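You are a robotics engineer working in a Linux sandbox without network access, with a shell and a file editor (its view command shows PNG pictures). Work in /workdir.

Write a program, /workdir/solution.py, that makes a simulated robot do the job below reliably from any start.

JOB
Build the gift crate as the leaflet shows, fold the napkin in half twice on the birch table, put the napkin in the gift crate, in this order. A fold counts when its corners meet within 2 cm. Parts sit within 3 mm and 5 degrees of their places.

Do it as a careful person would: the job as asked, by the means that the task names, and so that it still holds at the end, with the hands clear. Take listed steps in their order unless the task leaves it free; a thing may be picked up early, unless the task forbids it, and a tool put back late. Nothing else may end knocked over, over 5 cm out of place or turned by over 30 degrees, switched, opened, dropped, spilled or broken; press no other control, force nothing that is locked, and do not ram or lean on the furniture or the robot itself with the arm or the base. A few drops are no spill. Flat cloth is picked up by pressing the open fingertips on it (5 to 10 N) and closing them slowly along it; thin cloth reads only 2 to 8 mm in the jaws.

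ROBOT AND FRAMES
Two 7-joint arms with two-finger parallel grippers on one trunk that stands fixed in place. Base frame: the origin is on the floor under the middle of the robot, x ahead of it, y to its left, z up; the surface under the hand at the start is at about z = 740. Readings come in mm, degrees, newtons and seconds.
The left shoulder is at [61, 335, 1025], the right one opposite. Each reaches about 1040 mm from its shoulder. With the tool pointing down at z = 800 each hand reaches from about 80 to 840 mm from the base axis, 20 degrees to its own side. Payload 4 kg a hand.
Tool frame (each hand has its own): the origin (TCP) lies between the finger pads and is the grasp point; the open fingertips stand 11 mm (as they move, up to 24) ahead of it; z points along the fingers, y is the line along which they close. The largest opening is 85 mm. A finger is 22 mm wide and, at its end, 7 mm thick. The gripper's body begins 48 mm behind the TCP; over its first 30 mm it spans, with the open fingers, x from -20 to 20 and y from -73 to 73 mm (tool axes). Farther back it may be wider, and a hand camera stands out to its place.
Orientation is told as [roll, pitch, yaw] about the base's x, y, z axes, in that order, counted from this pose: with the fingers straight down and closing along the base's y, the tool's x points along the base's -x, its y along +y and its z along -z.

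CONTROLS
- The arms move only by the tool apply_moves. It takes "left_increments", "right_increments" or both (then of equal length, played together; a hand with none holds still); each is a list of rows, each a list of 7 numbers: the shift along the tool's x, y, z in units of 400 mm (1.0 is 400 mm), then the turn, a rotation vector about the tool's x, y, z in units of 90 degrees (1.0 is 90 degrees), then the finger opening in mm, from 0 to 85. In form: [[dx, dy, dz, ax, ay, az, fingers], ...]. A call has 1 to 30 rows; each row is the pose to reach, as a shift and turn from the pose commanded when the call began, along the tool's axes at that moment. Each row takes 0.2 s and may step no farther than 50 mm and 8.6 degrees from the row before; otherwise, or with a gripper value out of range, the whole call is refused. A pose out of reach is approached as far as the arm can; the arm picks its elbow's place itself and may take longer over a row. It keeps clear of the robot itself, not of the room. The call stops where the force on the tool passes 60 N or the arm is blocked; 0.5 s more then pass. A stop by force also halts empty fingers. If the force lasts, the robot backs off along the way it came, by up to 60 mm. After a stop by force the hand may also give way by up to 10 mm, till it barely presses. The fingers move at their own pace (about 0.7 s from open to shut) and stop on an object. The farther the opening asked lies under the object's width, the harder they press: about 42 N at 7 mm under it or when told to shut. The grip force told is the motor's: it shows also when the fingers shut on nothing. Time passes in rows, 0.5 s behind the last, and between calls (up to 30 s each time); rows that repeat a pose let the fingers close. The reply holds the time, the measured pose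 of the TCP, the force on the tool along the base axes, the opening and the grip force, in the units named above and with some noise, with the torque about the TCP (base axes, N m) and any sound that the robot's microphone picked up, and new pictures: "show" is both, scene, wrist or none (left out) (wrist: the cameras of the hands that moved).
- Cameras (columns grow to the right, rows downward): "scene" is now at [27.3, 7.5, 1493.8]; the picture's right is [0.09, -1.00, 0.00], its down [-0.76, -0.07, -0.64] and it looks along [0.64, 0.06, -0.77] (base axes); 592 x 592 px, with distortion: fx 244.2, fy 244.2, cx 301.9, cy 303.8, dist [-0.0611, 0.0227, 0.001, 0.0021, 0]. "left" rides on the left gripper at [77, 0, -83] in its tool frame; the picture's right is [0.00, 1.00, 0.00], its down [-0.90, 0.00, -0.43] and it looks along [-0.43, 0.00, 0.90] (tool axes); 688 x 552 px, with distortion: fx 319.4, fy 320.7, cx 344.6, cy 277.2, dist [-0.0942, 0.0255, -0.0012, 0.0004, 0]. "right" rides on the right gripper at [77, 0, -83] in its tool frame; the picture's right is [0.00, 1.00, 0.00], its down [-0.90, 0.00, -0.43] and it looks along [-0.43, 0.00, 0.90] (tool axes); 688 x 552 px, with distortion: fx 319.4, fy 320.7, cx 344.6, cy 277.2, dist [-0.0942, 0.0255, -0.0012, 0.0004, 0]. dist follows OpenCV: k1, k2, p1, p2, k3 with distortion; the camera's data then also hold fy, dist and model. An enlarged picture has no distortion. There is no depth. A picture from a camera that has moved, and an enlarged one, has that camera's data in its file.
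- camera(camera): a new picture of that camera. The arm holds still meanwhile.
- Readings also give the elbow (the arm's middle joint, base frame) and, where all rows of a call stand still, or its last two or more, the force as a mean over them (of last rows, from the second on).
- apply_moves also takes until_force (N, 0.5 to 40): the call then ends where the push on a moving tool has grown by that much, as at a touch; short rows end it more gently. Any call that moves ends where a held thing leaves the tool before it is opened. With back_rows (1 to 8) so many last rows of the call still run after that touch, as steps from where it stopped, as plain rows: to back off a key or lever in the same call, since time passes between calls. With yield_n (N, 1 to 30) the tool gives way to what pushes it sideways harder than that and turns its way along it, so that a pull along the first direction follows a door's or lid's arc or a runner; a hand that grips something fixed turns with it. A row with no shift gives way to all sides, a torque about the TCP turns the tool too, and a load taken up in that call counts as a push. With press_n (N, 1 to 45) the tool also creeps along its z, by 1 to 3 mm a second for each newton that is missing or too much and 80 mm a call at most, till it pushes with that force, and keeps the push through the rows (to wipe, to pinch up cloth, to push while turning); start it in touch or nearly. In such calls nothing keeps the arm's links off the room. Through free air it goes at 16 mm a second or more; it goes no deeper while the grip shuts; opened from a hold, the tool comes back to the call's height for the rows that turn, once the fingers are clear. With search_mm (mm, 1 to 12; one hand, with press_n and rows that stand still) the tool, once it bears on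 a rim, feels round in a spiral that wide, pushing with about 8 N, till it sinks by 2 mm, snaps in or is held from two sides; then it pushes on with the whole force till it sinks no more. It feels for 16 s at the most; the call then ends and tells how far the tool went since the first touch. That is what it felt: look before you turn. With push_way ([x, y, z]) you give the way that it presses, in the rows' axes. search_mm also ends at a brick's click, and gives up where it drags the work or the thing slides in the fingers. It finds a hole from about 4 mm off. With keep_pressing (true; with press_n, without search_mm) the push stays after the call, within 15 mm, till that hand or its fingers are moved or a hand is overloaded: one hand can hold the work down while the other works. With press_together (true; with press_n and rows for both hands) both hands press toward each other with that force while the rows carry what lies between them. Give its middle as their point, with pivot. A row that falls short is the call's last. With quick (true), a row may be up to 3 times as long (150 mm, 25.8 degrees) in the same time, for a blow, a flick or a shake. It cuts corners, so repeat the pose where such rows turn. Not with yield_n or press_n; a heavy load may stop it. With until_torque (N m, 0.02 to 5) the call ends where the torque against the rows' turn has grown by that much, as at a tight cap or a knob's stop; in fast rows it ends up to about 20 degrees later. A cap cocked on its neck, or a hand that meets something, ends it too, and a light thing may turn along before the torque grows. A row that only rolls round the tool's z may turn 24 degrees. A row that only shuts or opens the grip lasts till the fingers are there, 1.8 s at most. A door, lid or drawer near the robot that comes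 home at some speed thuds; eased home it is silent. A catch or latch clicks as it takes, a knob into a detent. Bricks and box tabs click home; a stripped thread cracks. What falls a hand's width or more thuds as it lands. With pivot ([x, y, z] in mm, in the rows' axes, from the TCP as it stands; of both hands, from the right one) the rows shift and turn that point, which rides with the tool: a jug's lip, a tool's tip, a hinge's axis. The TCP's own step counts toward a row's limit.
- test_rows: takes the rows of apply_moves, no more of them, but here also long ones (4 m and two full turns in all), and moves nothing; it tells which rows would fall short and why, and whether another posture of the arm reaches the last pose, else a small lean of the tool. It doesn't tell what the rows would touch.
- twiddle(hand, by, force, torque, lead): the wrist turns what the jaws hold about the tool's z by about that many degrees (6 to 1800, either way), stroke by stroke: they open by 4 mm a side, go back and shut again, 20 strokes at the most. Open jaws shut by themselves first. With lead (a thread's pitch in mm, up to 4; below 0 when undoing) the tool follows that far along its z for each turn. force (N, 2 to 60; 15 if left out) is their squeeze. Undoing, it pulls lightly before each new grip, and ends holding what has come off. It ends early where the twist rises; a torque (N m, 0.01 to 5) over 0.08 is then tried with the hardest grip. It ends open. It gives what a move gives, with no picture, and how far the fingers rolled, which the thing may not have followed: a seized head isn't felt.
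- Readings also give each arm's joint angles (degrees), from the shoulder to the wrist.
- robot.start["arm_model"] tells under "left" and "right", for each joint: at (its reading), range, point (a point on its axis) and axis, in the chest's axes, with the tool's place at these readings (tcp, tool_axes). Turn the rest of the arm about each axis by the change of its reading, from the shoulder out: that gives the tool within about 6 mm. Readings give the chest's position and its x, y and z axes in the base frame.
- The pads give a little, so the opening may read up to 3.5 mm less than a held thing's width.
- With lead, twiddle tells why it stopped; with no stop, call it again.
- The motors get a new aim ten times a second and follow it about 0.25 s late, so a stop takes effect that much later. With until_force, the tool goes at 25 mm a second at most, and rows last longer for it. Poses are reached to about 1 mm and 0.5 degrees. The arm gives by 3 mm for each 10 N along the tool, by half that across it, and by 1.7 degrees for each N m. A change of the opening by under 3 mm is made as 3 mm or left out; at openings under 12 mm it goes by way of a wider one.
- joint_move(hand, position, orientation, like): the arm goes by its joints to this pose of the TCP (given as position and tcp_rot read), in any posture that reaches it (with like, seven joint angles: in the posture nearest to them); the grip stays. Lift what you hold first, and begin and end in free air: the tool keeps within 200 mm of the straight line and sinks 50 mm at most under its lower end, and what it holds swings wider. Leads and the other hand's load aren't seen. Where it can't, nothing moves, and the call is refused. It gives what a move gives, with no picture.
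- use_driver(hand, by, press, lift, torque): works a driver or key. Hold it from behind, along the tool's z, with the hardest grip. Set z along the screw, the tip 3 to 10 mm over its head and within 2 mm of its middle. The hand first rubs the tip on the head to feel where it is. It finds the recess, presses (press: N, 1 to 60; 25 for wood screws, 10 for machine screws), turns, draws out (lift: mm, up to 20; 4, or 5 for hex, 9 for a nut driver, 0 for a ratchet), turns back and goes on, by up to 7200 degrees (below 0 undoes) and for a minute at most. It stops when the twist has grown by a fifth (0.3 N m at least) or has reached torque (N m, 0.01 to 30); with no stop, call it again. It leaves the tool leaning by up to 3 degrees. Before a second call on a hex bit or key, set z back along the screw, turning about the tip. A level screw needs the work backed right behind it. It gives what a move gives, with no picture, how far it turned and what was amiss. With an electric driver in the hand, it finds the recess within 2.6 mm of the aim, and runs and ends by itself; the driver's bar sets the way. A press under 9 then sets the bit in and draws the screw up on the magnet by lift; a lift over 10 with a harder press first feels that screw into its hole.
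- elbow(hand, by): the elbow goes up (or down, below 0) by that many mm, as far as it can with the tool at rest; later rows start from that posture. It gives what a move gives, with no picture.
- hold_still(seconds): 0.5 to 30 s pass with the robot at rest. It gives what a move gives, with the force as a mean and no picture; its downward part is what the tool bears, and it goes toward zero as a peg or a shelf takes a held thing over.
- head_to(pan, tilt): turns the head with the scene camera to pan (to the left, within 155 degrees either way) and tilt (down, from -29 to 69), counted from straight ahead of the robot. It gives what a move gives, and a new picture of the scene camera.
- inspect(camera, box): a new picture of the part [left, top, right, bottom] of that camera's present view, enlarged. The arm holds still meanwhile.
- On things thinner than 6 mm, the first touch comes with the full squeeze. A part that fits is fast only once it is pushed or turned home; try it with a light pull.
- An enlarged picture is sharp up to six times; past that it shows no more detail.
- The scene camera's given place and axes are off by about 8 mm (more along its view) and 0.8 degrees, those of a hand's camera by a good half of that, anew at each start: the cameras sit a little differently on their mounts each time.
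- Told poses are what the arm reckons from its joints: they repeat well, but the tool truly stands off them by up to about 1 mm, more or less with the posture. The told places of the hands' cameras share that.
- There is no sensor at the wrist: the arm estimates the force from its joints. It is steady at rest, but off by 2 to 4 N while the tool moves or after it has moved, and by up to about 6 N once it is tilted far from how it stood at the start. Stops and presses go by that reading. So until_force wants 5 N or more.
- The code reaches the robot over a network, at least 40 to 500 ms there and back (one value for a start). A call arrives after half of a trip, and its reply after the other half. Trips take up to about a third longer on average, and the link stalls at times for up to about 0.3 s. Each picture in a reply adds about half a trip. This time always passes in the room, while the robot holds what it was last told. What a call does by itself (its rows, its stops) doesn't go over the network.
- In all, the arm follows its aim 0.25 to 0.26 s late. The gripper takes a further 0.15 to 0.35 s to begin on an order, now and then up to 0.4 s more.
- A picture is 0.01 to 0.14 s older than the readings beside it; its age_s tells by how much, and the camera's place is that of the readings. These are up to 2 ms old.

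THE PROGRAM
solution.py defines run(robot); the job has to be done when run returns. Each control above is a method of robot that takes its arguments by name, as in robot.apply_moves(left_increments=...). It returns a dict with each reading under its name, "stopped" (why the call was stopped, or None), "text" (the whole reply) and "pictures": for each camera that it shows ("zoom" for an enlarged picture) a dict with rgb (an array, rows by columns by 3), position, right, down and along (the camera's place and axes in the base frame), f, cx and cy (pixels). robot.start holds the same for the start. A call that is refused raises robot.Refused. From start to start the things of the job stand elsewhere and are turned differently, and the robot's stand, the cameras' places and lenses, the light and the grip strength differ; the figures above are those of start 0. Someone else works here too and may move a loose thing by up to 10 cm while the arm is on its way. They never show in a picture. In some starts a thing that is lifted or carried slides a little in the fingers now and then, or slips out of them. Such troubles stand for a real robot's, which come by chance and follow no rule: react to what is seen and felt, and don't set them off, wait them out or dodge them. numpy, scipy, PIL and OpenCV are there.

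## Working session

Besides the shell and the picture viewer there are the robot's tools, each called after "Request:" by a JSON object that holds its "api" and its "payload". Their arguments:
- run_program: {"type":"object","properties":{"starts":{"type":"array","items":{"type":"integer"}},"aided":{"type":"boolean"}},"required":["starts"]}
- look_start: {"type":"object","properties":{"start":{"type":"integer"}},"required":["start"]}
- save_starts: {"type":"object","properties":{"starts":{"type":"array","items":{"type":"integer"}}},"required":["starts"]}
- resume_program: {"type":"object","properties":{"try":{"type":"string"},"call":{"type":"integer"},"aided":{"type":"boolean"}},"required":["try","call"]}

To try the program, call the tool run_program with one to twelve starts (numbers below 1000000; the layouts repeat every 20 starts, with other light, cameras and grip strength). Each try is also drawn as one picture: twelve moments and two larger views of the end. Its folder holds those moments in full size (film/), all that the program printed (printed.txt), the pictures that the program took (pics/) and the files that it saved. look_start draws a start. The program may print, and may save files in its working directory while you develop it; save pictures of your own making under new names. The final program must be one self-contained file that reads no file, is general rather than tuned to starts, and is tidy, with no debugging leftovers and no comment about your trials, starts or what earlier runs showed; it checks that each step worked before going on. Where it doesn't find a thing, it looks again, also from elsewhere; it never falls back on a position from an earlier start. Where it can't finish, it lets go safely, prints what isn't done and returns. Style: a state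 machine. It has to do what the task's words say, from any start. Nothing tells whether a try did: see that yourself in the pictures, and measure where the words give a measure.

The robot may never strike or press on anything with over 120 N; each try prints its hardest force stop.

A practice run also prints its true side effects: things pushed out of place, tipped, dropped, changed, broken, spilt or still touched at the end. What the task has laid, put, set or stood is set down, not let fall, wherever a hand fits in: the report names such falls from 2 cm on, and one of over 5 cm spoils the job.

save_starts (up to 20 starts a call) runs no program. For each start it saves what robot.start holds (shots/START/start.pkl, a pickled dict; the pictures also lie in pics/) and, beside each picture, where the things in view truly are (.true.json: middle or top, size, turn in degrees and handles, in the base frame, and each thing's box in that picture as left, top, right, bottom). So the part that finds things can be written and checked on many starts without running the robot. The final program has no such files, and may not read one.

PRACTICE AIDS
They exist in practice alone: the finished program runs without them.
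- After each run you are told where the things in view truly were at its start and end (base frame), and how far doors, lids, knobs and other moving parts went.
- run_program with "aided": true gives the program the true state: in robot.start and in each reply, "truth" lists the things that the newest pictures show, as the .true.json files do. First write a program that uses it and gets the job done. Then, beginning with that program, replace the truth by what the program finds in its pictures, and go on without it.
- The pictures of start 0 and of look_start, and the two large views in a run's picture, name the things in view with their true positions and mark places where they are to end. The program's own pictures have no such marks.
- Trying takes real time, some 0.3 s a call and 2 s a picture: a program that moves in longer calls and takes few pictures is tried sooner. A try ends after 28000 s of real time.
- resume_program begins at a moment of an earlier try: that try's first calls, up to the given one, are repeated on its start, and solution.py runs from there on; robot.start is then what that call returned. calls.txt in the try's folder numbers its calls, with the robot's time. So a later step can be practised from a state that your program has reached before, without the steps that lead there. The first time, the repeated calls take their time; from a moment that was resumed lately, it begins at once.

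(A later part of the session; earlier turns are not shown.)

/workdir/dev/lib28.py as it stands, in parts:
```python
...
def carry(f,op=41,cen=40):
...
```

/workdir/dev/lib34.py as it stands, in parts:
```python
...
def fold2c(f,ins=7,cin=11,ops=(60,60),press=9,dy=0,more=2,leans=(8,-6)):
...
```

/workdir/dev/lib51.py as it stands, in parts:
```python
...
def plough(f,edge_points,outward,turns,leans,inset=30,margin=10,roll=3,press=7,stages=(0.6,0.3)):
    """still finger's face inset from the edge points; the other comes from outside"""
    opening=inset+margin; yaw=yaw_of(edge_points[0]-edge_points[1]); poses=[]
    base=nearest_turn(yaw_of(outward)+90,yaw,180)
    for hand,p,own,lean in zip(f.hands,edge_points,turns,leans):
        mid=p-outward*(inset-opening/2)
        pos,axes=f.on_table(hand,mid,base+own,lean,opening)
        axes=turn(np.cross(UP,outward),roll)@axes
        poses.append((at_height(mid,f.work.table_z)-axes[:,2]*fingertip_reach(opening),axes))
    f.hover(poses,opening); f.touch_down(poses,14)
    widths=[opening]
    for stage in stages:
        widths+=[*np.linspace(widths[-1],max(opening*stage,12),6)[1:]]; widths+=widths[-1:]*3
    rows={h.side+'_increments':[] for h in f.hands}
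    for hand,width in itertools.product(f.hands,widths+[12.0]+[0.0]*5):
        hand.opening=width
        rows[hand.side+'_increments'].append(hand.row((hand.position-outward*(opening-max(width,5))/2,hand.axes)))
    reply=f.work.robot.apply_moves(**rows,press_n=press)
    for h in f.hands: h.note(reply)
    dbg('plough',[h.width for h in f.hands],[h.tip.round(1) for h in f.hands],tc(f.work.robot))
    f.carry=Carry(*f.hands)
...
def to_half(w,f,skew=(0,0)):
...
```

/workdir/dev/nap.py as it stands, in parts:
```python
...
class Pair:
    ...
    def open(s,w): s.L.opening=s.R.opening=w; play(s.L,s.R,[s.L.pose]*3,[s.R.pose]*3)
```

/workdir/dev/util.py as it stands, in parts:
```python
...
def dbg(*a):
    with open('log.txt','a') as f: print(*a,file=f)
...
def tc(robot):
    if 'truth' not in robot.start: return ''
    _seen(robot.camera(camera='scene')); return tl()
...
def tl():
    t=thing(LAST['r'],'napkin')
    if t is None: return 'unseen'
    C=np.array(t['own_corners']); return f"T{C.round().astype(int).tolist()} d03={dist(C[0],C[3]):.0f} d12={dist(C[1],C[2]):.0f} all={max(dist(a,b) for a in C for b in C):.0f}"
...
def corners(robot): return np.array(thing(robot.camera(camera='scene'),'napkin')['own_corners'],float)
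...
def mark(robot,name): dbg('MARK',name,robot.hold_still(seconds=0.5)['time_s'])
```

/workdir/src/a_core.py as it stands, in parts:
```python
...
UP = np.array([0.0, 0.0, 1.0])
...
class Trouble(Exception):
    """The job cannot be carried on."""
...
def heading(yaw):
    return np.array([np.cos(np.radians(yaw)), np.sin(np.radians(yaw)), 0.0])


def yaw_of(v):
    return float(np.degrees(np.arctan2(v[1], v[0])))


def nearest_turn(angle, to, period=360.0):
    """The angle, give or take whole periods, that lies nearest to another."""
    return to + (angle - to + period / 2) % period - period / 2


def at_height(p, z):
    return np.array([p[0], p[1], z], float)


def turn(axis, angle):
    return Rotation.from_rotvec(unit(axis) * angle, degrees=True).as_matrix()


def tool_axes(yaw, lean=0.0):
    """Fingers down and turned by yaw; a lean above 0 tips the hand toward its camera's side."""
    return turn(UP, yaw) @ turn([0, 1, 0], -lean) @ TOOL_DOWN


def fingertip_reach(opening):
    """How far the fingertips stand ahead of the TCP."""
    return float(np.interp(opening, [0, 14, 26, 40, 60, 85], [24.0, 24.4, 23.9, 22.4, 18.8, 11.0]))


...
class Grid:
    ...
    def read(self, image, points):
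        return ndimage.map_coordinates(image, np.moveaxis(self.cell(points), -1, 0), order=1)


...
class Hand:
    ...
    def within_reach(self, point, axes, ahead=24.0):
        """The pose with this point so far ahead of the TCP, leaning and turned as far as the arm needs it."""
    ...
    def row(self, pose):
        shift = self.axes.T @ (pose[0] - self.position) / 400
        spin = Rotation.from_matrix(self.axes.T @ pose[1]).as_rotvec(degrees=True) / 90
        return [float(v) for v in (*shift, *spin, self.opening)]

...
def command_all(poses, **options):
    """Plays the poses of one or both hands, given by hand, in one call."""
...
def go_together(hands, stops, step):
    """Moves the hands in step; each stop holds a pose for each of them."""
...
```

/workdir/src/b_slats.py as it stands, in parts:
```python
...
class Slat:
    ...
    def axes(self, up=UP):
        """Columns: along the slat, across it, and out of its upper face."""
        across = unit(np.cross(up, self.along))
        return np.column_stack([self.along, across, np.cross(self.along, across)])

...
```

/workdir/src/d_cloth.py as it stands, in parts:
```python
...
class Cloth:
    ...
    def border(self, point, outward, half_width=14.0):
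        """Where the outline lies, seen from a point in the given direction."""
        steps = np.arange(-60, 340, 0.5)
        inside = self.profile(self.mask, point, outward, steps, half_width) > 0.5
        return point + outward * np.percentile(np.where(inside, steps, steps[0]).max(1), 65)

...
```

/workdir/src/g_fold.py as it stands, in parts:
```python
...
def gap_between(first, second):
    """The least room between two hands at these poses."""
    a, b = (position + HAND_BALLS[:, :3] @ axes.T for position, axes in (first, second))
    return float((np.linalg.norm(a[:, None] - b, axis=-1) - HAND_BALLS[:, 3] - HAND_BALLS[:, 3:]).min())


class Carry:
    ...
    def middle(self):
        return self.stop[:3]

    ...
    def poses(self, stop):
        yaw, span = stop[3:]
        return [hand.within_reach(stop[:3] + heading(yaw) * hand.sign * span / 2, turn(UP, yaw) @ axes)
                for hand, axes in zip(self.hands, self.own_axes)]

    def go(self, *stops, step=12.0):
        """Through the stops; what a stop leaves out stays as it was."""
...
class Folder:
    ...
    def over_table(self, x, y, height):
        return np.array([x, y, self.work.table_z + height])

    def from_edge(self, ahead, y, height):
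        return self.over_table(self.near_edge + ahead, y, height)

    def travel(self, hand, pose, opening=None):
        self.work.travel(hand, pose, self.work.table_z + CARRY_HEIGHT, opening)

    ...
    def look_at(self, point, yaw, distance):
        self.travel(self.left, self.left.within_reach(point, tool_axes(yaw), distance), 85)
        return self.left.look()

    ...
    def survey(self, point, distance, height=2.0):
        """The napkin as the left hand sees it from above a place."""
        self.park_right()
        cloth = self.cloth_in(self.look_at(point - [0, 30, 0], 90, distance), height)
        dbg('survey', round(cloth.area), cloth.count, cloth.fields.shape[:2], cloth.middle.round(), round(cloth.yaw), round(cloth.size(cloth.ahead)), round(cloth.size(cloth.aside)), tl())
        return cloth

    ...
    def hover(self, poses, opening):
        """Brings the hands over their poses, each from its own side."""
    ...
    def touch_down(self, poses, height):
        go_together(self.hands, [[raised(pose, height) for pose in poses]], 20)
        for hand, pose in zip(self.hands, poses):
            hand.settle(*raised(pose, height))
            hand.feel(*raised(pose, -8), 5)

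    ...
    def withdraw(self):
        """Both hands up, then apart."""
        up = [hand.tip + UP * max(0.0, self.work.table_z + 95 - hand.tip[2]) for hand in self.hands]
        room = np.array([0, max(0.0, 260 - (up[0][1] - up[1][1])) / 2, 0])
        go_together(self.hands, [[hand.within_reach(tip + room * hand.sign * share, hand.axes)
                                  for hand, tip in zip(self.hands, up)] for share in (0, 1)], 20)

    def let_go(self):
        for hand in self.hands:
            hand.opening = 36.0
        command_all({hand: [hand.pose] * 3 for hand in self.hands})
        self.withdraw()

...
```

```bash
cd /workdir && python3 - <<'E'
import re
s=open('dev/lib51.py').read()
old=s[s.index("    widths=[opening]\n    for stage in stages:"):s.index("    reply=f.work.robot.apply_moves(**rows,press_n=press)")]
new='''    widths=[*np.linspace(opening,12,int(np.clip((opening-12)/3.2,8,20))+1)[1:],12,12,12]
    rows={h.side+'_increments':[] for h in f.hands}
    for hand,width in itertools.product(f.hands,widths+[0.0]*5):
        hand.opening=width
        rows[hand.side+'_increments'].append(hand.row((hand.position-outward*(opening-max(width,5))/2-hand.axes[:,2]*(fingertip_reach(width)-fingertip_reach(opening)),hand.axes)))
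'''
s=s.replace(old,new)
s=s.replace("    f.hover(poses,opening); f.touch_down(poses,14)\n    widths=[*np","    if gap_between(*poses)<-12: raise Trouble('hands too close %.0f'%gap_between(*poses))\n    f.hover(poses,opening); f.touch_down(poses,14)\n    widths=[*np")
s+='''def fold2c(f,robot,inset=30,near=12,height=20,over=3,tau=0,leans=(-11,7),roll=None):
    cloth=f.survey(f.from_edge(190,f.fold_lane,0),260,3); ahead,aside=cloth.ahead,cloth.aside; mark(robot,'half')
    C=corners(robot); dbg('HALF',tl(),(C[0]-C[3])[:2],(C[1]-C[2])[:2])
    def far_end(s): return cloth.border(cloth.border(cloth.middle+aside*s*125,ahead)-ahead*14,aside*s,8)
    R=(C[1]+C[2])/2; Lf=(C[0]+C[3])/2; dx=max(C[1,0],C[2,0])+near-R[0]
    near_r=at_height(R+ahead*dx,743); near_l=at_height(Lf+ahead*dx,743); far_r,far_l=far_end(-1),far_end(1)+aside*6
    plough(f,[near_r,far_r],-aside,(0,0),leans,inset=inset,roll=roll or 120/(inset+10)); c=f.carry
    yaw1=nearest_turn(yaw_of(near_l-far_l),c.yaw); a=c.middle.copy(); b=near_l-heading(yaw1)*c.span/2-aside*(inset-4-over); g=(160-inset)/130
    own=c.own_axes[0]; poses=[]
    for s,h,t in ((0.04,30,0),(0.25,90,0),(0.5,130,0.3),(0.6,122,0.6),(0.8,75,1),(0.93,35,1),(1,0,1)):
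        c.own_axes[0]=turn([1,0,0],tau*t)@own
        c.stop=np.array([*at_height(a+(b-a)*s,740+max(h*g,height)),c.yaw+(yaw1-c.yaw)*s,c.span]); poses.append(c.poses(c.stop))
    go_together(f.hands,poses,12); dbg('over',[h.width for h in f.hands],tc(robot))
    for h in f.hands: h.opening=36
    command_all({h:[h.pose]*3 for h in f.hands})
    go_together(f.hands,[[h.within_reach(h.tip+aside*d+UP*u,h.axes) for h in f.hands] for d,u in ((inset-10,3),(inset+5,20))],10)
    f.withdraw(); dbg('QUARTER',tc(robot))
def transfer6(f,robot,inset=36,ends=(14,14),roll=5,press=7,lift=72):
    cloth=f.survey(f.carry.middle*[1,0,1]+[0,f.fold_lane+75,0],200,5); ahead,aside=cloth.ahead,cloth.aside; mark(robot,'quarter')
    inside=cloth.middle-aside*50
    pts=[cloth.border(cloth.border(inside,way)-way*e,-aside,10) for way,e in zip((ahead,-ahead),ends)]
    plough(f,pts,-aside,(180,0),(5,7),inset=inset,roll=roll,press=press); c=f.carry; crate=f.work.crate
    yaw=nearest_turn(crate.yaw,0,90)
    def stop(a,h): return crate.middle+heading(yaw+90)*a+UP*h, yaw
    c.go((c.middle-aside*12+UP*15,),stop(150,lift),stop(80,lift),stop(-20,lift-15),stop(-50,30),stop(inset-86,8)); dbg('down',tc(robot))
    f.let_go(); dbg('IN',tc(robot),crate.middle,yaw)
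    f.travel(f.right,(f.over_table(400,crate.middle[1]-330,320),tool_axes(-90)),60); f.look_at(crate.middle,0,130)
'''
open('dev/lib51.py','w').write(s)
E
cat > dev/e51.py <<'E'
@scratch
def run(w,f,robot):
    k=[0,1,2,3,6,7,9,10,11,12,14,16].index(w.layout)
    V=[dict(inset=30),dict(inset=52),dict(inset=62),dict(inset=72),dict(inset=72,tau=35),dict(inset=30)][k%6]
    T=[dict(inset=32),dict(inset=50,roll=4),dict(inset=70,roll=3),dict(inset=40,press=12)][k//3]
    skew=[(0,0),(0,-7)][k//6]
    dbg('VAR',w.layout,V,T,skew)
    to_half(w,f,skew); fold2c(f,robot,**V); transfer6(f,robot,**T)
E
bash dev/var e51 ""
cat > dev/s2 <<'E'
bash /workdir/dev/sh $1 "$2" 190 | sed 's/^plough \(\[[^]]*\]\) \[[^]]*\]/pl \1/; s/ d03=[0-9]* d12=[0-9]*//; s/## runs\///' | grep -v "^$" | cut -c1-${3:-130}
E
```

```text
(no output)
```

Request:
{"api": "run_program", "payload": {"starts": [160,161,162,163,166,167,169,170,171,172,174,176], "aided": true}}

```text
start 160: the program ran to its end; ended at 320 s after 150 calls; force stops 0; side effects: none; picture: runs/096_start160/film.png
truly, at the start (base frame, mm): gift crate middle [453.0, -53.0, 770.0], turned -102.0 degrees; purple slat middle [298.0, -368.0, 752.0], turned -90.0 degrees; purple slat middle [334.0, -370.0, 752.0], turned -90.0 degrees; orange slat middle [511.0, -368.0, 752.0], turned -90.0 degrees; orange slat middle [547.0, -370.0, 752.0], turned -90.0 degrees; purple slat middle [369.0, -372.0, 752.0], turned -90.0 degrees; purple slat middle [405.0, -368.0, 752.0], turned -90.0 degrees; orange slat middle [582.0, -372.0, 752.0], turned -90.0 degrees; orange slat middle [780.0, -375.0, 744.0], turned -71.0 degrees; purple slat middle [440.0, -370.0, 752.0], turned -90.0 degrees; purple slat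 middle [476.0, -372.0, 752.0], turned -90.0 degrees; napkin middle [671.0, 378.0, 759.0], its own corners [[612.0, 483.0, 745.0], [576.0, 305.0, 756.0], [726.0, 270.0, 745.0], [768.0, 447.0, 745.0]], 30% lying open; birch table top [548.0, 50.0, 740.0], turned -90.0 degrees; gift crate top [453.0, -53.0, 751.0], turned -102.0 degrees; slat board middle [458.0, -370.0, 744.0], turned -90.0 degrees; crate leaflet middle [725.0, 7.0, 873.0], turned -91.0 degrees
truly, at the end (base frame, mm): gift crate middle [453.0, -53.0, 770.0], turned -102.0 degrees; purple slat middle [298.0, -368.0, 752.0], turned -90.0 degrees; purple slat middle [334.0, -370.0, 752.0], turned -90.0 degrees; orange slat middle [511.0, -368.0, 752.0], turned -90.0 degrees; orange slat middle [547.0, -370.0, 752.0], turned -90.0 degrees; purple slat middle [369.0, -372.0, 752.0], turned -90.0 degrees; purple slat middle [405.0, -368.0, 752.0], turned -90.0 degrees; orange slat middle [582.0, -372.0, 752.0], turned -90.0 degrees; orange slat middle [780.0, -375.0, 744.0], turned -71.0 degrees; purple slat middle [440.0, -370.0, 752.0], turned -90.0 degrees; purple slat middle [476.0, -372.0, 752.0], turned -90.0 degrees; napkin middle [453.0, -52.0, 755.0], its own corners [[395.0, 44.0, 760.0], [391.0, 29.0, 769.0], [394.0, 17.0, 768.0], [395.0, 39.0, 753.0]], 26% lying open; birch table top [548.0, 50.0, 740.0], turned -90.0 degrees; gift crate top [453.0, -53.0, 751.0], turned -102.0 degrees; crate leaflet middle [725.0, 7.0, 873.0], turned -91.0 degrees; slat board middle [458.0, -370.0, 744.0], turned -90.0 degrees

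start 161: the program ran to its end; ended at 317 s after 148 calls; force stops 0; side effects: none; picture: runs/096_start161/film.png
truly, at the start (base frame, mm): gift crate middle [400.0, -20.0, 770.0], turned -73.0 degrees; purple slat middle [218.0, -189.0, 744.0], turned -89.0 degrees; purple slat middle [284.0, -320.0, 752.0], turned -90.0 degrees; orange slat middle [461.0, -318.0, 752.0], turned -90.0 degrees; orange slat middle [497.0, -320.0, 752.0], turned -90.0 degrees; purple slat middle [319.0, -322.0, 752.0], turned -90.0 degrees; purple slat middle [355.0, -318.0, 752.0], turned -90.0 degrees; orange slat middle [636.0, -317.0, 744.0], turned -90.0 degrees; orange slat middle [568.0, -318.0, 752.0], turned -90.0 degrees; purple slat middle [390.0, -320.0, 752.0], turned -90.0 degrees; purple slat middle [426.0, -322.0, 752.0], turned -90.0 degrees; napkin middle [614.0, 462.0, 759.0], its own corners [[556.0, 567.0, 745.0], [519.0, 389.0, 756.0], [669.0, 353.0, 745.0], [712.0, 530.0, 745.0]], 30% lying open; birch table top [498.0, 100.0, 740.0], turned -90.0 degrees; gift crate top [400.0, -20.0, 751.0], turned -73.0 degrees; slat board middle [408.0, -320.0, 744.0], turned -90.0 degrees; crate leaflet middle [669.0, 36.0, 873.0], turned -91.0 degrees
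truly, at the end (base frame, mm): gift crate middle [400.0, -20.0, 770.0], turned -73.0 degrees; purple slat middle [218.0, -189.0, 744.0], turned -89.0 degrees; purple slat middle [284.0, -320.0, 752.0], turned -90.0 degrees; orange slat middle [461.0, -318.0, 752.0], turned -90.0 degrees; orange slat middle [497.0, -320.0, 752.0], turned -90.0 degrees; purple slat middle [319.0, -322.0, 752.0], turned -90.0 degrees; purple slat middle [355.0, -318.0, 752.0], turned -90.0 degrees; orange slat middle [636.0, -317.0, 744.0], turned -90.0 degrees; orange slat middle [568.0, -318.0, 752.0], turned -90.0 degrees; purple slat middle [390.0, -320.0, 752.0], turned -90.0 degrees; purple slat middle [426.0, -322.0, 752.0], turned -90.0 degrees; napkin middle [399.0, -17.0, 754.0], its own corners [[302.0, 42.0, 757.0], [307.0, 43.0, 761.0], [327.0, -32.0, 759.0], [304.0, 38.0, 752.0]], 26% lying open; birch table top [498.0, 100.0, 740.0], turned -90.0 degrees; gift crate top [400.0, -20.0, 751.0], turned -73.0 degrees; crate leaflet middle [669.0, 36.0, 873.0], turned -91.0 degrees; slat board middle [408.0, -320.0, 744.0], turned -90.0 degrees

start 162: the program ran to its end; ended at 314 s after 150 calls; force stops 0; side effects: none; picture: runs/096_start162/film.png
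truly, at the start (base frame, mm): gift crate middle [412.0, -24.0, 770.0], turned -102.0 degrees; purple slat middle [248.0, -318.0, 752.0], turned -90.0 degrees; purple slat middle [284.0, -320.0, 752.0], turned -90.0 degrees; orange slat middle [461.0, -318.0, 752.0], turned -90.0 degrees; orange slat middle [673.0, -325.0, 744.0], turned 87.0 degrees; purple slat middle [319.0, -322.0, 752.0], turned -90.0 degrees; purple slat middle [355.0, -318.0, 752.0], turned -90.0 degrees; orange slat middle [532.0, -322.0, 752.0], turned -90.0 degrees; orange slat middle [568.0, -318.0, 752.0], turned -90.0 degrees; purple slat middle [390.0, -320.0, 752.0], turned -90.0 degrees; purple slat middle [426.0, -322.0, 752.0], turned -90.0 degrees; napkin middle [661.0, 436.0, 759.0], its own corners [[597.0, 538.0, 745.0], [570.0, 358.0, 756.0], [722.0, 331.0, 745.0], [754.0, 509.0, 745.0]], 30% lying open; birch table top [498.0, 100.0, 740.0], turned -90.0 degrees; gift crate top [412.0, -24.0, 751.0], turned -102.0 degrees; crate leaflet middle [676.0, 55.0, 873.0], turned -90.0 degrees; slat board middle [408.0, -320.0, 744.0], turned -90.0 degrees
truly, at the end (base frame, mm): gift crate middle [412.0, -24.0, 770.0], turned -102.0 degrees; purple slat middle [248.0, -318.0, 752.0], turned -90.0 degrees; purple slat middle [284.0, -320.0, 752.0], turned -90.0 degrees; orange slat middle [461.0, -318.0, 752.0], turned -90.0 degrees; orange slat middle [673.0, -325.0, 744.0], turned 87.0 degrees; purple slat middle [319.0, -322.0, 752.0], turned -90.0 degrees; purple slat middle [355.0, -318.0, 752.0], turned -90.0 degrees; orange slat middle [532.0, -322.0, 752.0], turned -90.0 degrees; orange slat middle [568.0, -318.0, 752.0], turned -90.0 degrees; purple slat middle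 [390.0, -320.0, 752.0], turned -90.0 degrees; purple slat middle [426.0, -322.0, 752.0], turned -90.0 degrees; napkin middle [413.0, -22.0, 754.0], its own corners [[356.0, 79.0, 753.0], [357.0, 66.0, 758.0], [354.0, 54.0, 759.0], [358.0, 74.0, 752.0]], 26% lying open; birch table top [498.0, 100.0, 740.0], turned -90.0 degrees; gift crate top [412.0, -24.0, 751.0], turned -102.0 degrees; crate leaflet middle [676.0, 55.0, 873.0], turned -90.0 degrees; slat board middle [408.0, -320.0, 744.0], turned -90.0 degrees

start 163: the program ran to its end; ended at 197 s after 104 calls; force stops 0; side effects: none; picture: runs/096_start163/film.png
truly, at the start (base frame, mm): gift crate middle [391.0, -134.0, 770.0], turned -84.0 degrees; purple slat middle [248.0, -418.0, 752.0], turned -90.0 degrees; purple slat middle [284.0, -420.0, 752.0], turned -90.0 degrees; orange slat middle [461.0, -418.0, 752.0], turned -90.0 degrees; orange slat middle [497.0, -420.0, 752.0], turned -90.0 degrees; purple slat middle [319.0, -422.0, 752.0], turned -90.0 degrees; purple slat middle [355.0, -418.0, 752.0], turned -90.0 degrees; orange slat middle [532.0, -422.0, 752.0], turned -90.0 degrees; orange slat middle [685.0, -449.0, 744.0], turned -71.0 degrees; purple slat middle [390.0, -420.0, 752.0], turned -90.0 degrees; purple slat middle [426.0, -422.0, 752.0], turned -90.0 degrees; napkin middle [671.0, 365.0, 759.0], its own corners [[601.0, 463.0, 745.0], [585.0, 281.0, 756.0], [739.0, 264.0, 745.0], [760.0, 444.0, 745.0]], 30% lying open; birch table top [498.0, 0.0, 740.0], turned -90.0 degrees; gift crate top [391.0, -134.0, 751.0], turned -84.0 degrees; slat board middle [408.0, -420.0, 744.0], turned -90.0 degrees; crate leaflet middle [649.0, -48.0, 873.0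], turned -90.0 degrees
truly, at the end (base frame, mm): gift crate middle [391.0, -134.0, 770.0], turned -84.0 degrees; purple slat middle [248.0, -418.0, 752.0], turned -90.0 degrees; purple slat middle [284.0, -420.0, 752.0], turned -90.0 degrees; orange slat middle [461.0, -418.0, 752.0], turned -90.0 degrees; orange slat middle [497.0, -420.0, 752.0], turned -90.0 degrees; purple slat middle [319.0, -422.0, 752.0], turned -90.0 degrees; purple slat middle [355.0, -418.0, 752.0], turned -90.0 degrees; orange slat middle [532.0, -422.0, 752.0], turned -90.0 degrees; orange slat middle [685.0, -449.0, 744.0], turned -71.0 degrees; purple slat middle [390.0, -420.0, 752.0], turned -90.0 degrees; purple slat middle [426.0, -422.0, 752.0], turned -90.0 degrees; napkin middle [412.0, 220.0, 742.0], its own corners [[334.0, 385.0, 742.0], [328.0, 67.0, 741.0], [353.0, 56.0, 741.0], [331.0, 372.0, 741.0]], 52% lying open; birch table top [498.0, 0.0, 740.0], turned -90.0 degrees; gift crate top [391.0, -134.0, 751.0], turned -84.0 degrees; crate leaflet middle [649.0, -48.0, 873.0], turned -90.0 degrees; slat board middle [408.0, -420.0, 744.0], turned -90.0 degrees

start 166: the program ran to its end; ended at 293 s after 139 calls; force stops 0; side effects: none; picture: runs/096_start166/film.png
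truly, at the start (base frame, mm): gift crate middle [388.0, -170.0, 770.0], turned -110.0 degrees; purple slat middle [224.0, -502.0, 744.0], turned 88.0 degrees; purple slat middle [284.0, -470.0, 752.0], turned -90.0 degrees; orange slat middle [461.0, -468.0, 752.0], turned -90.0 degrees; orange slat middle [497.0, -470.0, 752.0], turned -90.0 degrees; purple slat middle [319.0, -472.0, 752.0], turned -90.0 degrees; purple slat middle [355.0, -468.0, 752.0], turned -90.0 degrees; orange slat middle [532.0, -472.0, 752.0], turned -90.0 degrees; orange slat middle [700.0, -472.0, 744.0], turned 117.0 degrees; purple slat middle [390.0, -470.0, 752.0], turned -90.0 degrees; purple slat middle [426.0, -472.0, 752.0], turned -90.0 degrees; napkin middle [656.0, 243.0, 759.0], its own corners [[577.0, 334.0, 745.0], [578.0, 152.0, 756.0], [732.0, 149.0, 745.0], [737.0, 330.0, 745.0]], 30% lying open; birch table top [498.0, -50.0, 740.0], turned -90.0 degrees; gift crate top [388.0, -170.0, 751.0], turned -110.0 degrees; slat board middle [408.0, -470.0, 744.0], turned -90.0 degrees; crate leaflet middle [677.0, -93.0, 873.0], turned -89.0 degrees
truly, at the end (base frame, mm): gift crate middle [388.0, -170.0, 770.0], turned -110.0 degrees; purple slat middle [224.0, -502.0, 744.0], turned 88.0 degrees; purple slat middle [284.0, -470.0, 752.0], turned -90.0 degrees; orange slat middle [461.0, -468.0, 752.0], turned -90.0 degrees; orange slat middle [497.0, -470.0, 752.0], turned -90.0 degrees; purple slat middle [319.0, -472.0, 752.0], turned -90.0 degrees; purple slat middle [355.0, -468.0, 752.0], turned -90.0 degrees; orange slat middle [532.0, -472.0, 752.0], turned -90.0 degrees; orange slat middle [700.0, -472.0, 744.0], turned 117.0 degrees; purple slat middle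 [390.0, -470.0, 752.0], turned -90.0 degrees; purple slat middle [426.0, -472.0, 752.0], turned -90.0 degrees; napkin middle [396.0, -171.0, 757.0], its own corners [[364.0, -64.0, 753.0], [364.0, -67.0, 754.0], [342.0, -95.0, 759.0], [367.0, -67.0, 752.0]], 24% lying open; birch table top [498.0, -50.0, 740.0], turned -90.0 degrees; gift crate top [388.0, -170.0, 751.0], turned -110.0 degrees; crate leaflet middle [677.0, -93.0, 873.0], turned -89.0 degrees; slat board middle [408.0, -470.0, 744.0], turned -90.0 degrees

start 167: the program ran to its end; ended at 340 s after 154 calls; force stops 0; side effects: none; picture: runs/096_start167/film.png
truly, at the start (base frame, mm): gift crate middle [413.0, -169.0, 770.0], turned -100.0 degrees; purple slat middle [248.0, -468.0, 752.0], turned -90.0 degrees; purple slat middle [284.0, -470.0, 752.0], turned -90.0 degrees; orange slat middle [461.0, -468.0, 752.0], turned -90.0 degrees; orange slat middle [497.0, -470.0, 752.0], turned -90.0 degrees; purple slat middle [324.0, -441.0, 752.0], turned 91.0 degrees; purple slat middle [355.0, -468.0, 752.0], turned -90.0 degrees; orange slat middle [698.0, -494.0, 744.0], turned 104.0 degrees; orange slat middle [541.0, -529.0, 752.0], turned 93.0 degrees; purple slat middle [390.0, -470.0, 752.0], turned -90.0 degrees; purple slat middle [426.0, -472.0, 752.0], turned -90.0 degrees; napkin middle [675.0, 279.0, 759.0], its own corners [[599.0, 372.0, 745.0], [594.0, 191.0, 756.0], [748.0, 182.0, 745.0], [759.0, 363.0, 745.0]], 30% lying open; birch table top [498.0, -50.0, 740.0], turned -90.0 degrees; gift crate top [413.0, -169.0, 751.0], turned -100.0 degrees; crate leaflet middle [667.0, -96.0, 873.0], turned -91.0 degrees; slat board middle [408.0, -470.0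, 744.0], turned -90.0 degrees
truly, at the end (base frame, mm): gift crate middle [413.0, -169.0, 770.0], turned -100.0 degrees; purple slat middle [248.0, -468.0, 752.0], turned -90.0 degrees; purple slat middle [284.0, -470.0, 752.0], turned -90.0 degrees; orange slat middle [461.0, -468.0, 752.0], turned -90.0 degrees; orange slat middle [497.0, -470.0, 752.0], turned -90.0 degrees; purple slat middle [324.0, -441.0, 752.0], turned 91.0 degrees; purple slat middle [355.0, -468.0, 752.0], turned -90.0 degrees; orange slat middle [698.0, -494.0, 744.0], turned 104.0 degrees; orange slat middle [541.0, -529.0, 752.0], turned 93.0 degrees; purple slat middle [390.0, -470.0, 752.0], turned -90.0 degrees; purple slat middle [426.0, -472.0, 752.0], turned -90.0 degrees; napkin middle [418.0, -173.0, 757.0], its own corners [[376.0, -78.0, 753.0], [355.0, -95.0, 767.0], [352.0, -111.0, 766.0], [372.0, -83.0, 752.0]], 24% lying open; birch table top [498.0, -50.0, 740.0], turned -90.0 degrees; gift crate top [413.0, -169.0, 751.0], turned -100.0 degrees; crate leaflet middle [667.0, -96.0, 873.0], turned -91.0 degrees; slat board middle [408.0, -470.0, 744.0], turned -90.0 degrees

start 169: the program ran to its end; ended at 327 s after 150 calls; force stops 0; side effects: none; picture: runs/096_start169/film.png
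truly, at the start (base frame, mm): gift crate middle [464.0, -178.0, 770.0], turned -96.0 degrees; purple slat middle [292.0, -474.0, 752.0], turned -88.0 degrees; purple slat middle [327.0, -475.0, 752.0], turned -88.0 degrees; orange slat middle [505.0, -467.0, 752.0], turned -88.0 degrees; orange slat middle [540.0, -468.0, 752.0], turned -88.0 degrees; purple slat middle [363.0, -476.0, 752.0], turned -88.0 degrees; purple slat middle [398.0, -470.0, 752.0], turned -88.0 degrees; orange slat middle [576.0, -469.0, 752.0], turned -88.0 degrees; orange slat middle [743.0, -466.0, 744.0], turned -65.0 degrees; purple slat middle [434.0, -471.0, 752.0], turned -88.0 degrees; purple slat middle [469.0, -472.0, 752.0], turned -88.0 degrees; napkin middle [674.0, 353.0, 759.0], its own corners [[627.0, 463.0, 745.0], [572.0, 290.0, 756.0], [717.0, 239.0, 745.0], [778.0, 410.0, 745.0]], 30% lying open; birch table top [548.0, -50.0, 740.0], turned -90.0 degrees; gift crate top [464.0, -178.0, 751.0], turned -96.0 degrees; slat board middle [451.0, -471.0, 744.0], turned -88.0 degrees; crate leaflet middle [718.0, -94.0, 873.0], turned -90.0 degrees
truly, at the end (base frame, mm): gift crate middle [464.0, -178.0, 770.0], turned -96.0 degrees; purple slat middle [292.0, -474.0, 752.0], turned -88.0 degrees; purple slat middle [327.0, -475.0, 752.0], turned -88.0 degrees; orange slat middle [505.0, -467.0, 752.0], turned -88.0 degrees; orange slat middle [540.0, -468.0, 752.0], turned -88.0 degrees; purple slat middle [363.0, -476.0, 752.0], turned -88.0 degrees; purple slat middle [398.0, -470.0, 752.0], turned -88.0 degrees; orange slat middle [576.0, -469.0, 752.0], turned -88.0 degrees; orange slat middle [743.0, -466.0, 744.0], turned -65.0 degrees; purple slat middle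 [434.0, -471.0, 752.0], turned -88.0 degrees; purple slat middle [469.0, -472.0, 752.0], turned -88.0 degrees; napkin middle [470.0, -191.0, 760.0], its own corners [[403.0, -118.0, 752.0], [399.0, -111.0, 766.0], [477.0, -232.0, 778.0], [427.0, -102.0, 752.0]], 23% lying open; birch table top [548.0, -50.0, 740.0], turned -90.0 degrees; gift crate top [464.0, -178.0, 751.0], turned -96.0 degrees; crate leaflet middle [718.0, -94.0, 873.0], turned -90.0 degrees; slat board middle [451.0, -471.0, 744.0], turned -88.0 degrees

start 170: the program ran to its end; ended at 279 s after 113 calls; force stops 0; side effects: gift napkin is still touched; picture: runs/096_start170/film.png
truly, at the start (base frame, mm): gift crate middle [420.0, -177.0, 770.0], turned -98.0 degrees; purple slat middle [248.0, -468.0, 752.0], turned -90.0 degrees; purple slat middle [284.0, -470.0, 752.0], turned -90.0 degrees; orange slat middle [461.0, -468.0, 752.0], turned -90.0 degrees; orange slat middle [497.0, -470.0, 752.0], turned -90.0 degrees; purple slat middle [319.0, -472.0, 752.0], turned -90.0 degrees; purple slat middle [355.0, -468.0, 752.0], turned -90.0 degrees; orange slat middle [532.0, -472.0, 752.0], turned -90.0 degrees; orange slat middle [664.0, -395.0, 749.0], turned -158.0 degrees; purple slat middle [390.0, -470.0, 752.0], turned -90.0 degrees; purple slat middle [426.0, -472.0, 752.0], turned -90.0 degrees; napkin middle [659.0, 278.0, 759.0], its own corners [[610.0, 387.0, 745.0], [558.0, 213.0, 756.0], [705.0, 165.0, 745.0], [762.0, 337.0, 745.0]], 30% lying open; birch table top [498.0, -50.0, 740.0], turned -90.0 degrees; gift crate top [420.0, -177.0, 751.0], turned -98.0 degrees; slat board middle [408.0, -470.0, 744.0], turned -90.0 degrees; crate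 leaflet middle [675.0, -98.0, 873.0], turned -89.0 degrees
truly, at the end (base frame, mm): gift crate middle [420.0, -177.0, 770.0], turned -98.0 degrees; purple slat middle [248.0, -468.0, 752.0], turned -90.0 degrees; purple slat middle [284.0, -470.0, 752.0], turned -90.0 degrees; orange slat middle [461.0, -468.0, 752.0], turned -90.0 degrees; orange slat middle [497.0, -470.0, 752.0], turned -90.0 degrees; purple slat middle [319.0, -472.0, 752.0], turned -90.0 degrees; purple slat middle [355.0, -468.0, 752.0], turned -90.0 degrees; orange slat middle [532.0, -472.0, 752.0], turned -90.0 degrees; orange slat middle [664.0, -395.0, 749.0], turned -158.0 degrees; purple slat middle [390.0, -470.0, 752.0], turned -90.0 degrees; purple slat middle [426.0, -472.0, 752.0], turned -90.0 degrees; napkin middle [398.0, 318.0, 748.0], its own corners [[325.0, 403.0, 742.0], [320.0, 345.0, 764.0], [323.0, 344.0, 762.0], [323.0, 395.0, 741.0]], 26% lying open; birch table top [498.0, -50.0, 740.0], turned -90.0 degrees; napkin tray middle [660.0, 276.0, 748.0], turned -106.0 degrees

start 171: the program ran to its end; ended at 353 s after 149 calls; force stops 0; side effects: none; picture: runs/096_start171/film.png
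truly, at the start (base frame, mm): gift crate middle [453.0, -188.0, 770.0], turned -94.0 degrees; purple slat middle [293.0, -409.0, 752.0], turned -93.0 degrees; purple slat middle [334.0, -470.0, 752.0], turned -90.0 degrees; orange slat middle [511.0, -468.0, 752.0], turned -90.0 degrees; orange slat middle [547.0, -470.0, 752.0], turned -90.0 degrees; purple slat middle [365.0, -517.0, 752.0], turned 89.0 degrees; purple slat middle [405.0, -468.0, 752.0], turned -90.0 degrees; orange slat middle [582.0, -472.0, 752.0], turned -90.0 degrees; orange slat middle [708.0, -471.0, 744.0], turned 117.0 degrees; purple slat middle [440.0, -470.0, 752.0], turned -90.0 degrees; purple slat middle [476.0, -472.0, 752.0], turned -90.0 degrees; napkin middle [658.0, 317.0, 759.0], its own corners [[584.0, 412.0, 745.0], [576.0, 230.0, 756.0], [730.0, 219.0, 745.0], [743.0, 400.0, 745.0]], 30% lying open; birch table top [548.0, -50.0, 740.0], turned -90.0 degrees; gift crate top [453.0, -188.0, 751.0], turned -94.0 degrees; slat board middle [458.0, -470.0, 744.0], turned -90.0 degrees; crate leaflet middle [698.0, -108.0, 873.0], turned -89.0 degrees
truly, at the end (base frame, mm): gift crate middle [453.0, -188.0, 770.0], turned -94.0 degrees; purple slat middle [293.0, -409.0, 752.0], turned -93.0 degrees; purple slat middle [334.0, -470.0, 752.0], turned -90.0 degrees; orange slat middle [511.0, -468.0, 752.0], turned -90.0 degrees; orange slat middle [547.0, -470.0, 752.0], turned -90.0 degrees; purple slat middle [365.0, -517.0, 752.0], turned 89.0 degrees; purple slat middle [405.0, -468.0, 752.0], turned -90.0 degrees; orange slat middle [582.0, -472.0, 752.0], turned -90.0 degrees; orange slat middle [708.0, -471.0, 744.0], turned 117.0 degrees; purple slat middle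 [440.0, -470.0, 752.0], turned -90.0 degrees; purple slat middle [476.0, -472.0, 752.0], turned -90.0 degrees; napkin middle [453.0, -207.0, 761.0], its own corners [[376.0, -136.0, 754.0], [398.0, -122.0, 755.0], [382.0, -144.0, 756.0], [400.0, -124.0, 752.0]], 20% lying open; birch table top [548.0, -50.0, 740.0], turned -90.0 degrees; gift crate top [453.0, -188.0, 751.0], turned -94.0 degrees; crate leaflet middle [698.0, -108.0, 873.0], turned -89.0 degrees; slat board middle [458.0, -470.0, 744.0], turned -90.0 degrees

start 172: the program ran to its end; ended at 326 s after 143 calls; force stops 0; side effects: none; picture: runs/096_start172/film.png
truly, at the start (base frame, mm): gift crate middle [473.0, -202.0, 770.0], turned -87.0 degrees; purple slat middle [287.0, -407.0, 752.0], turned -96.0 degrees; purple slat middle [334.0, -470.0, 752.0], turned -90.0 degrees; orange slat middle [762.0, -470.0, 744.0], turned 105.0 degrees; orange slat middle [547.0, -470.0, 752.0], turned -90.0 degrees; purple slat middle [369.0, -472.0, 752.0], turned -90.0 degrees; purple slat middle [405.0, -468.0, 752.0], turned -90.0 degrees; orange slat middle [582.0, -472.0, 752.0], turned -90.0 degrees; orange slat middle [618.0, -468.0, 752.0], turned -90.0 degrees; purple slat middle [440.0, -470.0, 752.0], turned -90.0 degrees; purple slat middle [476.0, -472.0, 752.0], turned -90.0 degrees; napkin middle [662.0, 291.0, 759.0], its own corners [[573.0, 372.0, 745.0], [594.0, 192.0, 756.0], [748.0, 205.0, 745.0], [733.0, 386.0, 745.0]], 30% lying open; birch table top [548.0, -50.0, 740.0], turned -90.0 degrees; gift crate top [473.0, -202.0, 751.0], turned -87.0 degrees; slat board middle [458.0, -470.0, 744.0], turned -90.0 degrees; crate leaflet middle [723.0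, -96.0, 873.0], turned -92.0 degrees
truly, at the end (base frame, mm): gift crate middle [473.0, -202.0, 770.0], turned -87.0 degrees; purple slat middle [287.0, -407.0, 752.0], turned -96.0 degrees; purple slat middle [334.0, -470.0, 752.0], turned -90.0 degrees; orange slat middle [762.0, -470.0, 744.0], turned 105.0 degrees; orange slat middle [547.0, -470.0, 752.0], turned -90.0 degrees; purple slat middle [369.0, -472.0, 752.0], turned -90.0 degrees; purple slat middle [405.0, -468.0, 752.0], turned -90.0 degrees; orange slat middle [582.0, -472.0, 752.0], turned -90.0 degrees; orange slat middle [618.0, -468.0, 752.0], turned -90.0 degrees; purple slat middle [440.0, -470.0, 752.0], turned -90.0 degrees; purple slat middle [476.0, -472.0, 752.0], turned -90.0 degrees; napkin middle [473.0, -207.0, 756.0], its own corners [[379.0, -154.0, 753.0], [412.0, -128.0, 756.0], [389.0, -158.0, 761.0], [381.0, -147.0, 754.0]], 26% lying open; birch table top [548.0, -50.0, 740.0], turned -90.0 degrees; gift crate top [473.0, -202.0, 751.0], turned -87.0 degrees; crate leaflet middle [723.0, -96.0, 873.0], turned -92.0 degrees; slat board middle [458.0, -470.0, 744.0], turned -90.0 degrees

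start 174: the program ran to its end; ended at 313 s after 148 calls; force stops 0; side effects: none; picture: runs/096_start174/film.png
truly, at the start (base frame, mm): gift crate middle [502.0, -185.0, 770.0], turned -80.0 degrees; purple slat middle [348.0, -468.0, 752.0], turned -90.0 degrees; purple slat middle [384.0, -470.0, 752.0], turned -90.0 degrees; orange slat middle [561.0, -468.0, 752.0], turned -90.0 degrees; orange slat middle [597.0, -470.0, 752.0], turned -90.0 degrees; purple slat middle [419.0, -472.0, 752.0], turned -90.0 degrees; purple slat middle [455.0, -468.0, 752.0], turned -90.0 degrees; orange slat middle [733.0, -479.0, 744.0], turned -98.0 degrees; orange slat middle [668.0, -468.0, 752.0], turned -90.0 degrees; purple slat middle [490.0, -470.0, 752.0], turned -90.0 degrees; purple slat middle [526.0, -472.0, 752.0], turned -90.0 degrees; napkin middle [757.0, 267.0, 759.0], its own corners [[659.0, 336.0, 745.0], [704.0, 160.0, 756.0], [855.0, 194.0, 745.0], [815.0, 371.0, 745.0]], 30% lying open; birch table top [598.0, -50.0, 740.0], turned -90.0 degrees; gift crate top [502.0, -185.0, 751.0], turned -80.0 degrees; slat board middle [508.0, -470.0, 744.0], turned -90.0 degrees; crate leaflet middle [766.0, -105.0, 873.0], turned -91.0 degrees
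truly, at the end (base frame, mm): gift crate middle [502.0, -185.0, 770.0], turned -80.0 degrees; purple slat middle [348.0, -468.0, 752.0], turned -90.0 degrees; purple slat middle [384.0, -470.0, 752.0], turned -90.0 degrees; orange slat middle [561.0, -468.0, 752.0], turned -90.0 degrees; orange slat middle [597.0, -470.0, 752.0], turned -90.0 degrees; purple slat middle [419.0, -472.0, 752.0], turned -90.0 degrees; purple slat middle [455.0, -468.0, 752.0], turned -90.0 degrees; orange slat middle [733.0, -479.0, 744.0], turned -98.0 degrees; orange slat middle [668.0, -468.0, 752.0], turned -90.0 degrees; purple slat middle [490.0, -470.0, 752.0], turned -90.0 degrees; purple slat middle [526.0, -472.0, 752.0], turned -90.0 degrees; napkin middle [500.0, -189.0, 756.0], its own corners [[417.0, -120.0, 754.0], [397.0, -138.0, 752.0], [412.0, -165.0, 757.0], [422.0, -118.0, 753.0]], 26% lying open; birch table top [598.0, -50.0, 740.0], turned -90.0 degrees; gift crate top [502.0, -185.0, 751.0], turned -80.0 degrees; crate leaflet middle [766.0, -105.0, 873.0], turned -91.0 degrees; slat board middle [508.0, -470.0, 744.0], turned -90.0 degrees

start 176: the program ran to its end; ended at 340 s after 150 calls; force stops 0; side effects: none; picture: runs/096_start176/film.png
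truly, at the start (base frame, mm): gift crate middle [396.0, -196.0, 770.0], turned -86.0 degrees; purple slat middle [248.0, -468.0, 752.0], turned -90.0 degrees; purple slat middle [284.0, -470.0, 752.0], turned -90.0 degrees; orange slat middle [461.0, -468.0, 752.0], turned -90.0 degrees; orange slat middle [497.0, -470.0, 752.0], turned -90.0 degrees; purple slat middle [319.0, -472.0, 752.0], turned -90.0 degrees; purple slat middle [355.0, -468.0, 752.0], turned -90.0 degrees; orange slat middle [532.0, -472.0, 752.0], turned -90.0 degrees; orange slat middle [643.0, -469.0, 749.0], turned 128.0 degrees; purple slat middle [390.0, -470.0, 752.0], turned -90.0 degrees; purple slat middle [426.0, -472.0, 752.0], turned -90.0 degrees; napkin middle [638.0, 325.0, 759.0], its own corners [[566.0, 421.0, 745.0], [554.0, 240.0, 756.0], [708.0, 225.0, 745.0], [725.0, 406.0, 745.0]], 30% lying open; birch table top [498.0, -50.0, 740.0], turned -90.0 degrees; gift crate top [396.0, -196.0, 751.0], turned -86.0 degrees; crate leaflet middle [657.0, -97.0, 873.0], turned -94.0 degrees; slat board middle [408.0, -470.0, 744.0], turned -90.0 degrees
truly, at the end (base frame, mm): gift crate middle [376.0, -143.0, 770.0], turned -84.0 degrees; purple slat middle [248.0, -468.0, 752.0], turned -90.0 degrees; purple slat middle [284.0, -470.0, 752.0], turned -90.0 degrees; orange slat middle [461.0, -468.0, 752.0], turned -90.0 degrees; orange slat middle [497.0, -470.0, 752.0], turned -90.0 degrees; purple slat middle [319.0, -472.0, 752.0], turned -90.0 degrees; purple slat middle [355.0, -468.0, 752.0], turned -90.0 degrees; orange slat middle [532.0, -472.0, 752.0], turned -90.0 degrees; orange slat middle [643.0, -469.0, 749.0], turned 128.0 degrees; purple slat middle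 [390.0, -470.0, 752.0], turned -90.0 degrees; purple slat middle [426.0, -472.0, 752.0], turned -90.0 degrees; napkin middle [398.0, -198.0, 755.0], its own corners [[314.0, -130.0, 752.0], [313.0, -139.0, 766.0], [336.0, -130.0, 765.0], [310.0, -133.0, 752.0]], 24% lying open; birch table top [498.0, -50.0, 740.0], turned -90.0 degrees; gift crate top [376.0, -143.0, 751.0], turned -84.0 degrees; crate leaflet middle [657.0, -97.0, 873.0], turned -94.0 degrees; slat board middle [408.0, -470.0, 744.0], turned -90.0 degrees
```

```bash
cd /workdir; bash dev/s2 96 "VAR|HALF|plough|over|QUARTER|down|IN|int [a-s]|TROU" 100
```

```text
096_start160
VAR 0 {'inset': 30} {'inset': 32} 0,0
HALF T[378,461,749|373,144|380,141|379,455] all=320 [-1 6] [-7 3]
pl [4.1,4.1] T[378,461,749|376,169|383,169|379,455] all=292
over [4.1,3.6] T[378,462,749|374,435,759|381,434,758|379,456] all=30
QUARTER T[377,463|377,462,759|386,455,757|379,456] all=19
pl [4.3,9.9] T[378,471,746|382,469,759|390,460,757|380,464] all=20
down T[394,44,760|391,28,769|394,16,768|395,38,753] all=29
IN T[395,44,760|391,29,769|394,17,768|395,39,753] all=28 [453 -53 751] -12
096_start161
VAR 1 {'inset': 52} {'inset': 32} 0,0
HALF T[325,498,745|319,182|325,181|325,493] all=317 [0 5] [-6 1]
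pl [3.1,3.9] T[324,497,746|325,231|332,231|325,493] all=266
over [3.1,3.1] T[326,506,745|323,450,757|330,450,756|327,501] all=57
QUARTER T[313,504,746|323,458,746|329,454,746|315,500] all=52
pl [10.1,4.8] T[315,527,746|324,478,747|329,457,748|317,522] all=71
down T[302,42,757|306,43,761|327,-32,759|304,38,752] all=78
IN T[302,42,757|307,43,761|327,-32,759|304,38,752] all=78 [400 -20 751] 17
096_start162
VAR 2 {'inset': 62} {'inset': 32} 0,0
HALF T[328,488|320,171|326,167|328,481] all=321 [0 7] [-6 4]
pl [3.6,4.1] T[326,486|326,225|330,226|328,481] all=261
over [3.2,3.2] T[326,491|324,429,756|329,429,755|328,486] all=64
QUARTER T[311,487|323,437,747|331,433,746|315,482] all=58
pl [10.9,11.2] T[298,487|319,440,748|327,435,747|303,483] all=60
down T[356,78,753|357,66,758|354,54,758|358,74,752] all=25
IN T[356,79,753|357,66,758|354,54,759|358,74,752] all=26 [412 -24 751] -12
096_start163
VAR 3 {'inset': 72} {'inset': 50,'roll': 4} 0,0
HALF T[334,385|328,67|353,56|331,372] all=330 [ 3 13] [-25 11]
int hands too close -20
096_start166
VAR 6 {'inset': 72,'tau': 35} {'inset': 50,'roll': 4} 0,0
HALF T[329,402|320,85|328,81|327,394] all=321 [2 8] [-8 4]
pl [7.9,3.6] T[322,394|327,147|336,147|325,392] all=247
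over [7.9,3.6] T[318,398|324,331,757|330,326,753|322,394] all=74
QUARTER T[318,398|326,335,749|329,329,749|322,394] all=70
pl [8.2,10.6] T[318,408|325,345,750|328,337,750|322,405] all=72
down T[366,-65,753|367,-70,755|345,-97,758|369,-68,752] all=39
IN T[364,-64,753|364,-67,754|342,-95,759|367,-67,752] all=38 [ 388 -170 751] -20
096_start167
VAR 7 {'inset': 30} {'inset': 50,'roll': 4} 0,0
HALF T[329,395|318,80|324,73|325,387] all=322 [4 8] [-6 7]
pl [3,3] T[329,395|325,102|332,102|325,387] all=293
over [3,3] T[328,397|328,367,761|334,367,759|326,388] all=36
QUARTER T[328,396|328,395,756|335,387,756|326,388] all=19
pl [10.3,9.5] T[342,423|338,414,756|338,398,755|339,415] all=29
down T[378,-79,753|357,-97,767|354,-112,766|374,-83,752] all=43
IN T[376,-78,753|355,-95,767|352,-111,766|372,-83,752] all=43 [ 413 -169 751] -10
096_start169
VAR 9 {'inset': 30} {'inset': 70,'roll': 3} 0,-7
HALF T[377,392|380,71|378,76|375,389] all=321 [2 3] [ 2 -5]
pl [1.7,2.6] T[380,390|383,100|382,99|378,387] all=291
over [1.7,2.6] T[378,390|378,368,758|482,258,756|377,388] all=169
QUARTER T[378,389|376,399,755|477,264,753|377,388] all=169
pl [10.6,4.3] T[395,422|388,420,757|484,311,779|400,425] all=147
down T[403,-118,752|400,-112,767|498,-193,801|427,-102,752] all=132
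IN T[403,-118,752|399,-111,766|477,-232,778|427,-102,752] all=144 [ 464 -178 751] -6
096_start170
VAR 10 {'inset': 52} {'inset': 70,'roll': 3} 0,-7
HALF T[326,397|326,79|335,72|323,389] all=325 [3 8] [-9 7]
pl [2.9,8] T[325,395|336,124|340,122|323,388] all=273
int an arm fell short
096_start171
VAR 11 {'inset': 62} {'inset': 70,'roll': 3} 0,-7
HALF T[375,395|372,75|369,80|377,393] all=320 [-2 2] [ 3 -5]
pl [2.8,2.8] T[362,386|376,136|377,136|377,394] all=258
over [2.8,2.8] T[361,391|375,339,758|376,340,756|377,399] all=62
QUARTER T[355,388|369,354,749|372,342,746|370,398] all=56
pl [6,8.8] T[350,392|368,359,749|370,344,746|365,405] all=61
down T[376,-137,754|399,-122,755|382,-145,756|401,-124,752] all=29
IN T[376,-136,754|398,-122,755|382,-144,756|400,-124,752] all=27 [ 453 -188 751] -4
096_start172
VAR 12 {'inset': 72} {'inset': 40,'press': 12} 0,-7
HALF T[376,400|375,79|348,97|380,408] all=329 [-4 -8] [ 27 -18]
pl [4.2,8.4] T[373,395|378,155|361,159,749|380,408] all=253
over [4.2,8.4] T[375,403|389,340,755|373,344,763|383,415] all=76
QUARTER T[375,403|402,424|380,399,756|383,415] all=35
pl [3,4.2] T[366,410|397,434,745|369,405,750|373,422] all=41
down T[379,-156,753|412,-129,756|389,-160,761|381,-149,754] all=43
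IN T[379,-154,753|412,-128,756|389,-158,761|381,-147,754] all=42 [ 473 -202 751] 3
096_start174
VAR 14 {'inset': 72,'tau': 35} {'inset': 40,'press': 12} 0,-7
HALF T[424,392|430,75|433,71|424,388] all=321 [0 4] [-3 4]
pl [9.8,4.7] T[426,389|436,139|442,131|426,385] all=258
over [9.4,2.3] T[425,393|425,326,755|435,301,757|425,387] all=94
QUARTER T[425,393|419,328,747|432,312,754|425,387] all=82
pl [10.9,3.1] T[427,403|418,333,748|430,317,753|427,397] all=87
down T[417,-120,754|397,-140,752|413,-166,757|422,-118,753] all=49
IN T[417,-120,754|397,-138,752|412,-165,757|422,-118,753] all=48 [ 502 -185 751] 10
096_start176
VAR 16 {'inset': 30} {'inset': 40,'press': 12} 0,-7
HALF T[332,389|329,74|333,75|324,386] all=315 [8 3] [-4 -1]
pl [2.3,3.1] T[336,386|338,101|352,75|328,384] all=311
over [2.1,2.7] T[331,388|332,364,759|430,263,761|324,383] all=161
QUARTER T[330,388|330,381,755|416,264,754|324,383] all=151
pl [10.5,6.3] T[334,400|333,390,756|403,285,765|328,395] all=136
down T[314,-130,752|313,-139,766|336,-130,764|310,-133,752] all=29
IN T[314,-130,752|313,-139,766|336,-130,765|310,-133,752] all=29 [ 396 -196 751] 4
```

```bash
cd /workdir && rm -f v/a.png; cat dev/lastpics.py; python3 dev/lastpics.py 96 "l-2 l-1" 4 460 "161 162 166 171 172 174"
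```

```text
# usage: lastpics.py run# "z-2 z-1 l-4 r-1 ..." cols width
exec(open('dev/off.py').read())
ims=[]; W=int(sys.argv[4]) if len(sys.argv)>4 else 480
for r in runs_of(*map(int,sys.argv[1].split(','))):
    if len(sys.argv)>5 and r.split('start')[1] not in sys.argv[5].split(): continue
    for k in sys.argv[2].split():
        P=pics(r,dict(z='zoom',l='left',r='right',s='scene')[k[0]])
        try: im=Image.open(P[int(k[1:])]).convert('RGB')
        except IndexError: ims.append(np.zeros((5,5,3))); continue
        im=np.array(im.resize((W,int(W*im.height/im.width)))); cv2.putText(im,r[4:]+' '+k,(4,14),0,0.5,(255,255,255)); ims.append(im)
save('v/a.png',tile(ims,int(sys.argv[3])))
```

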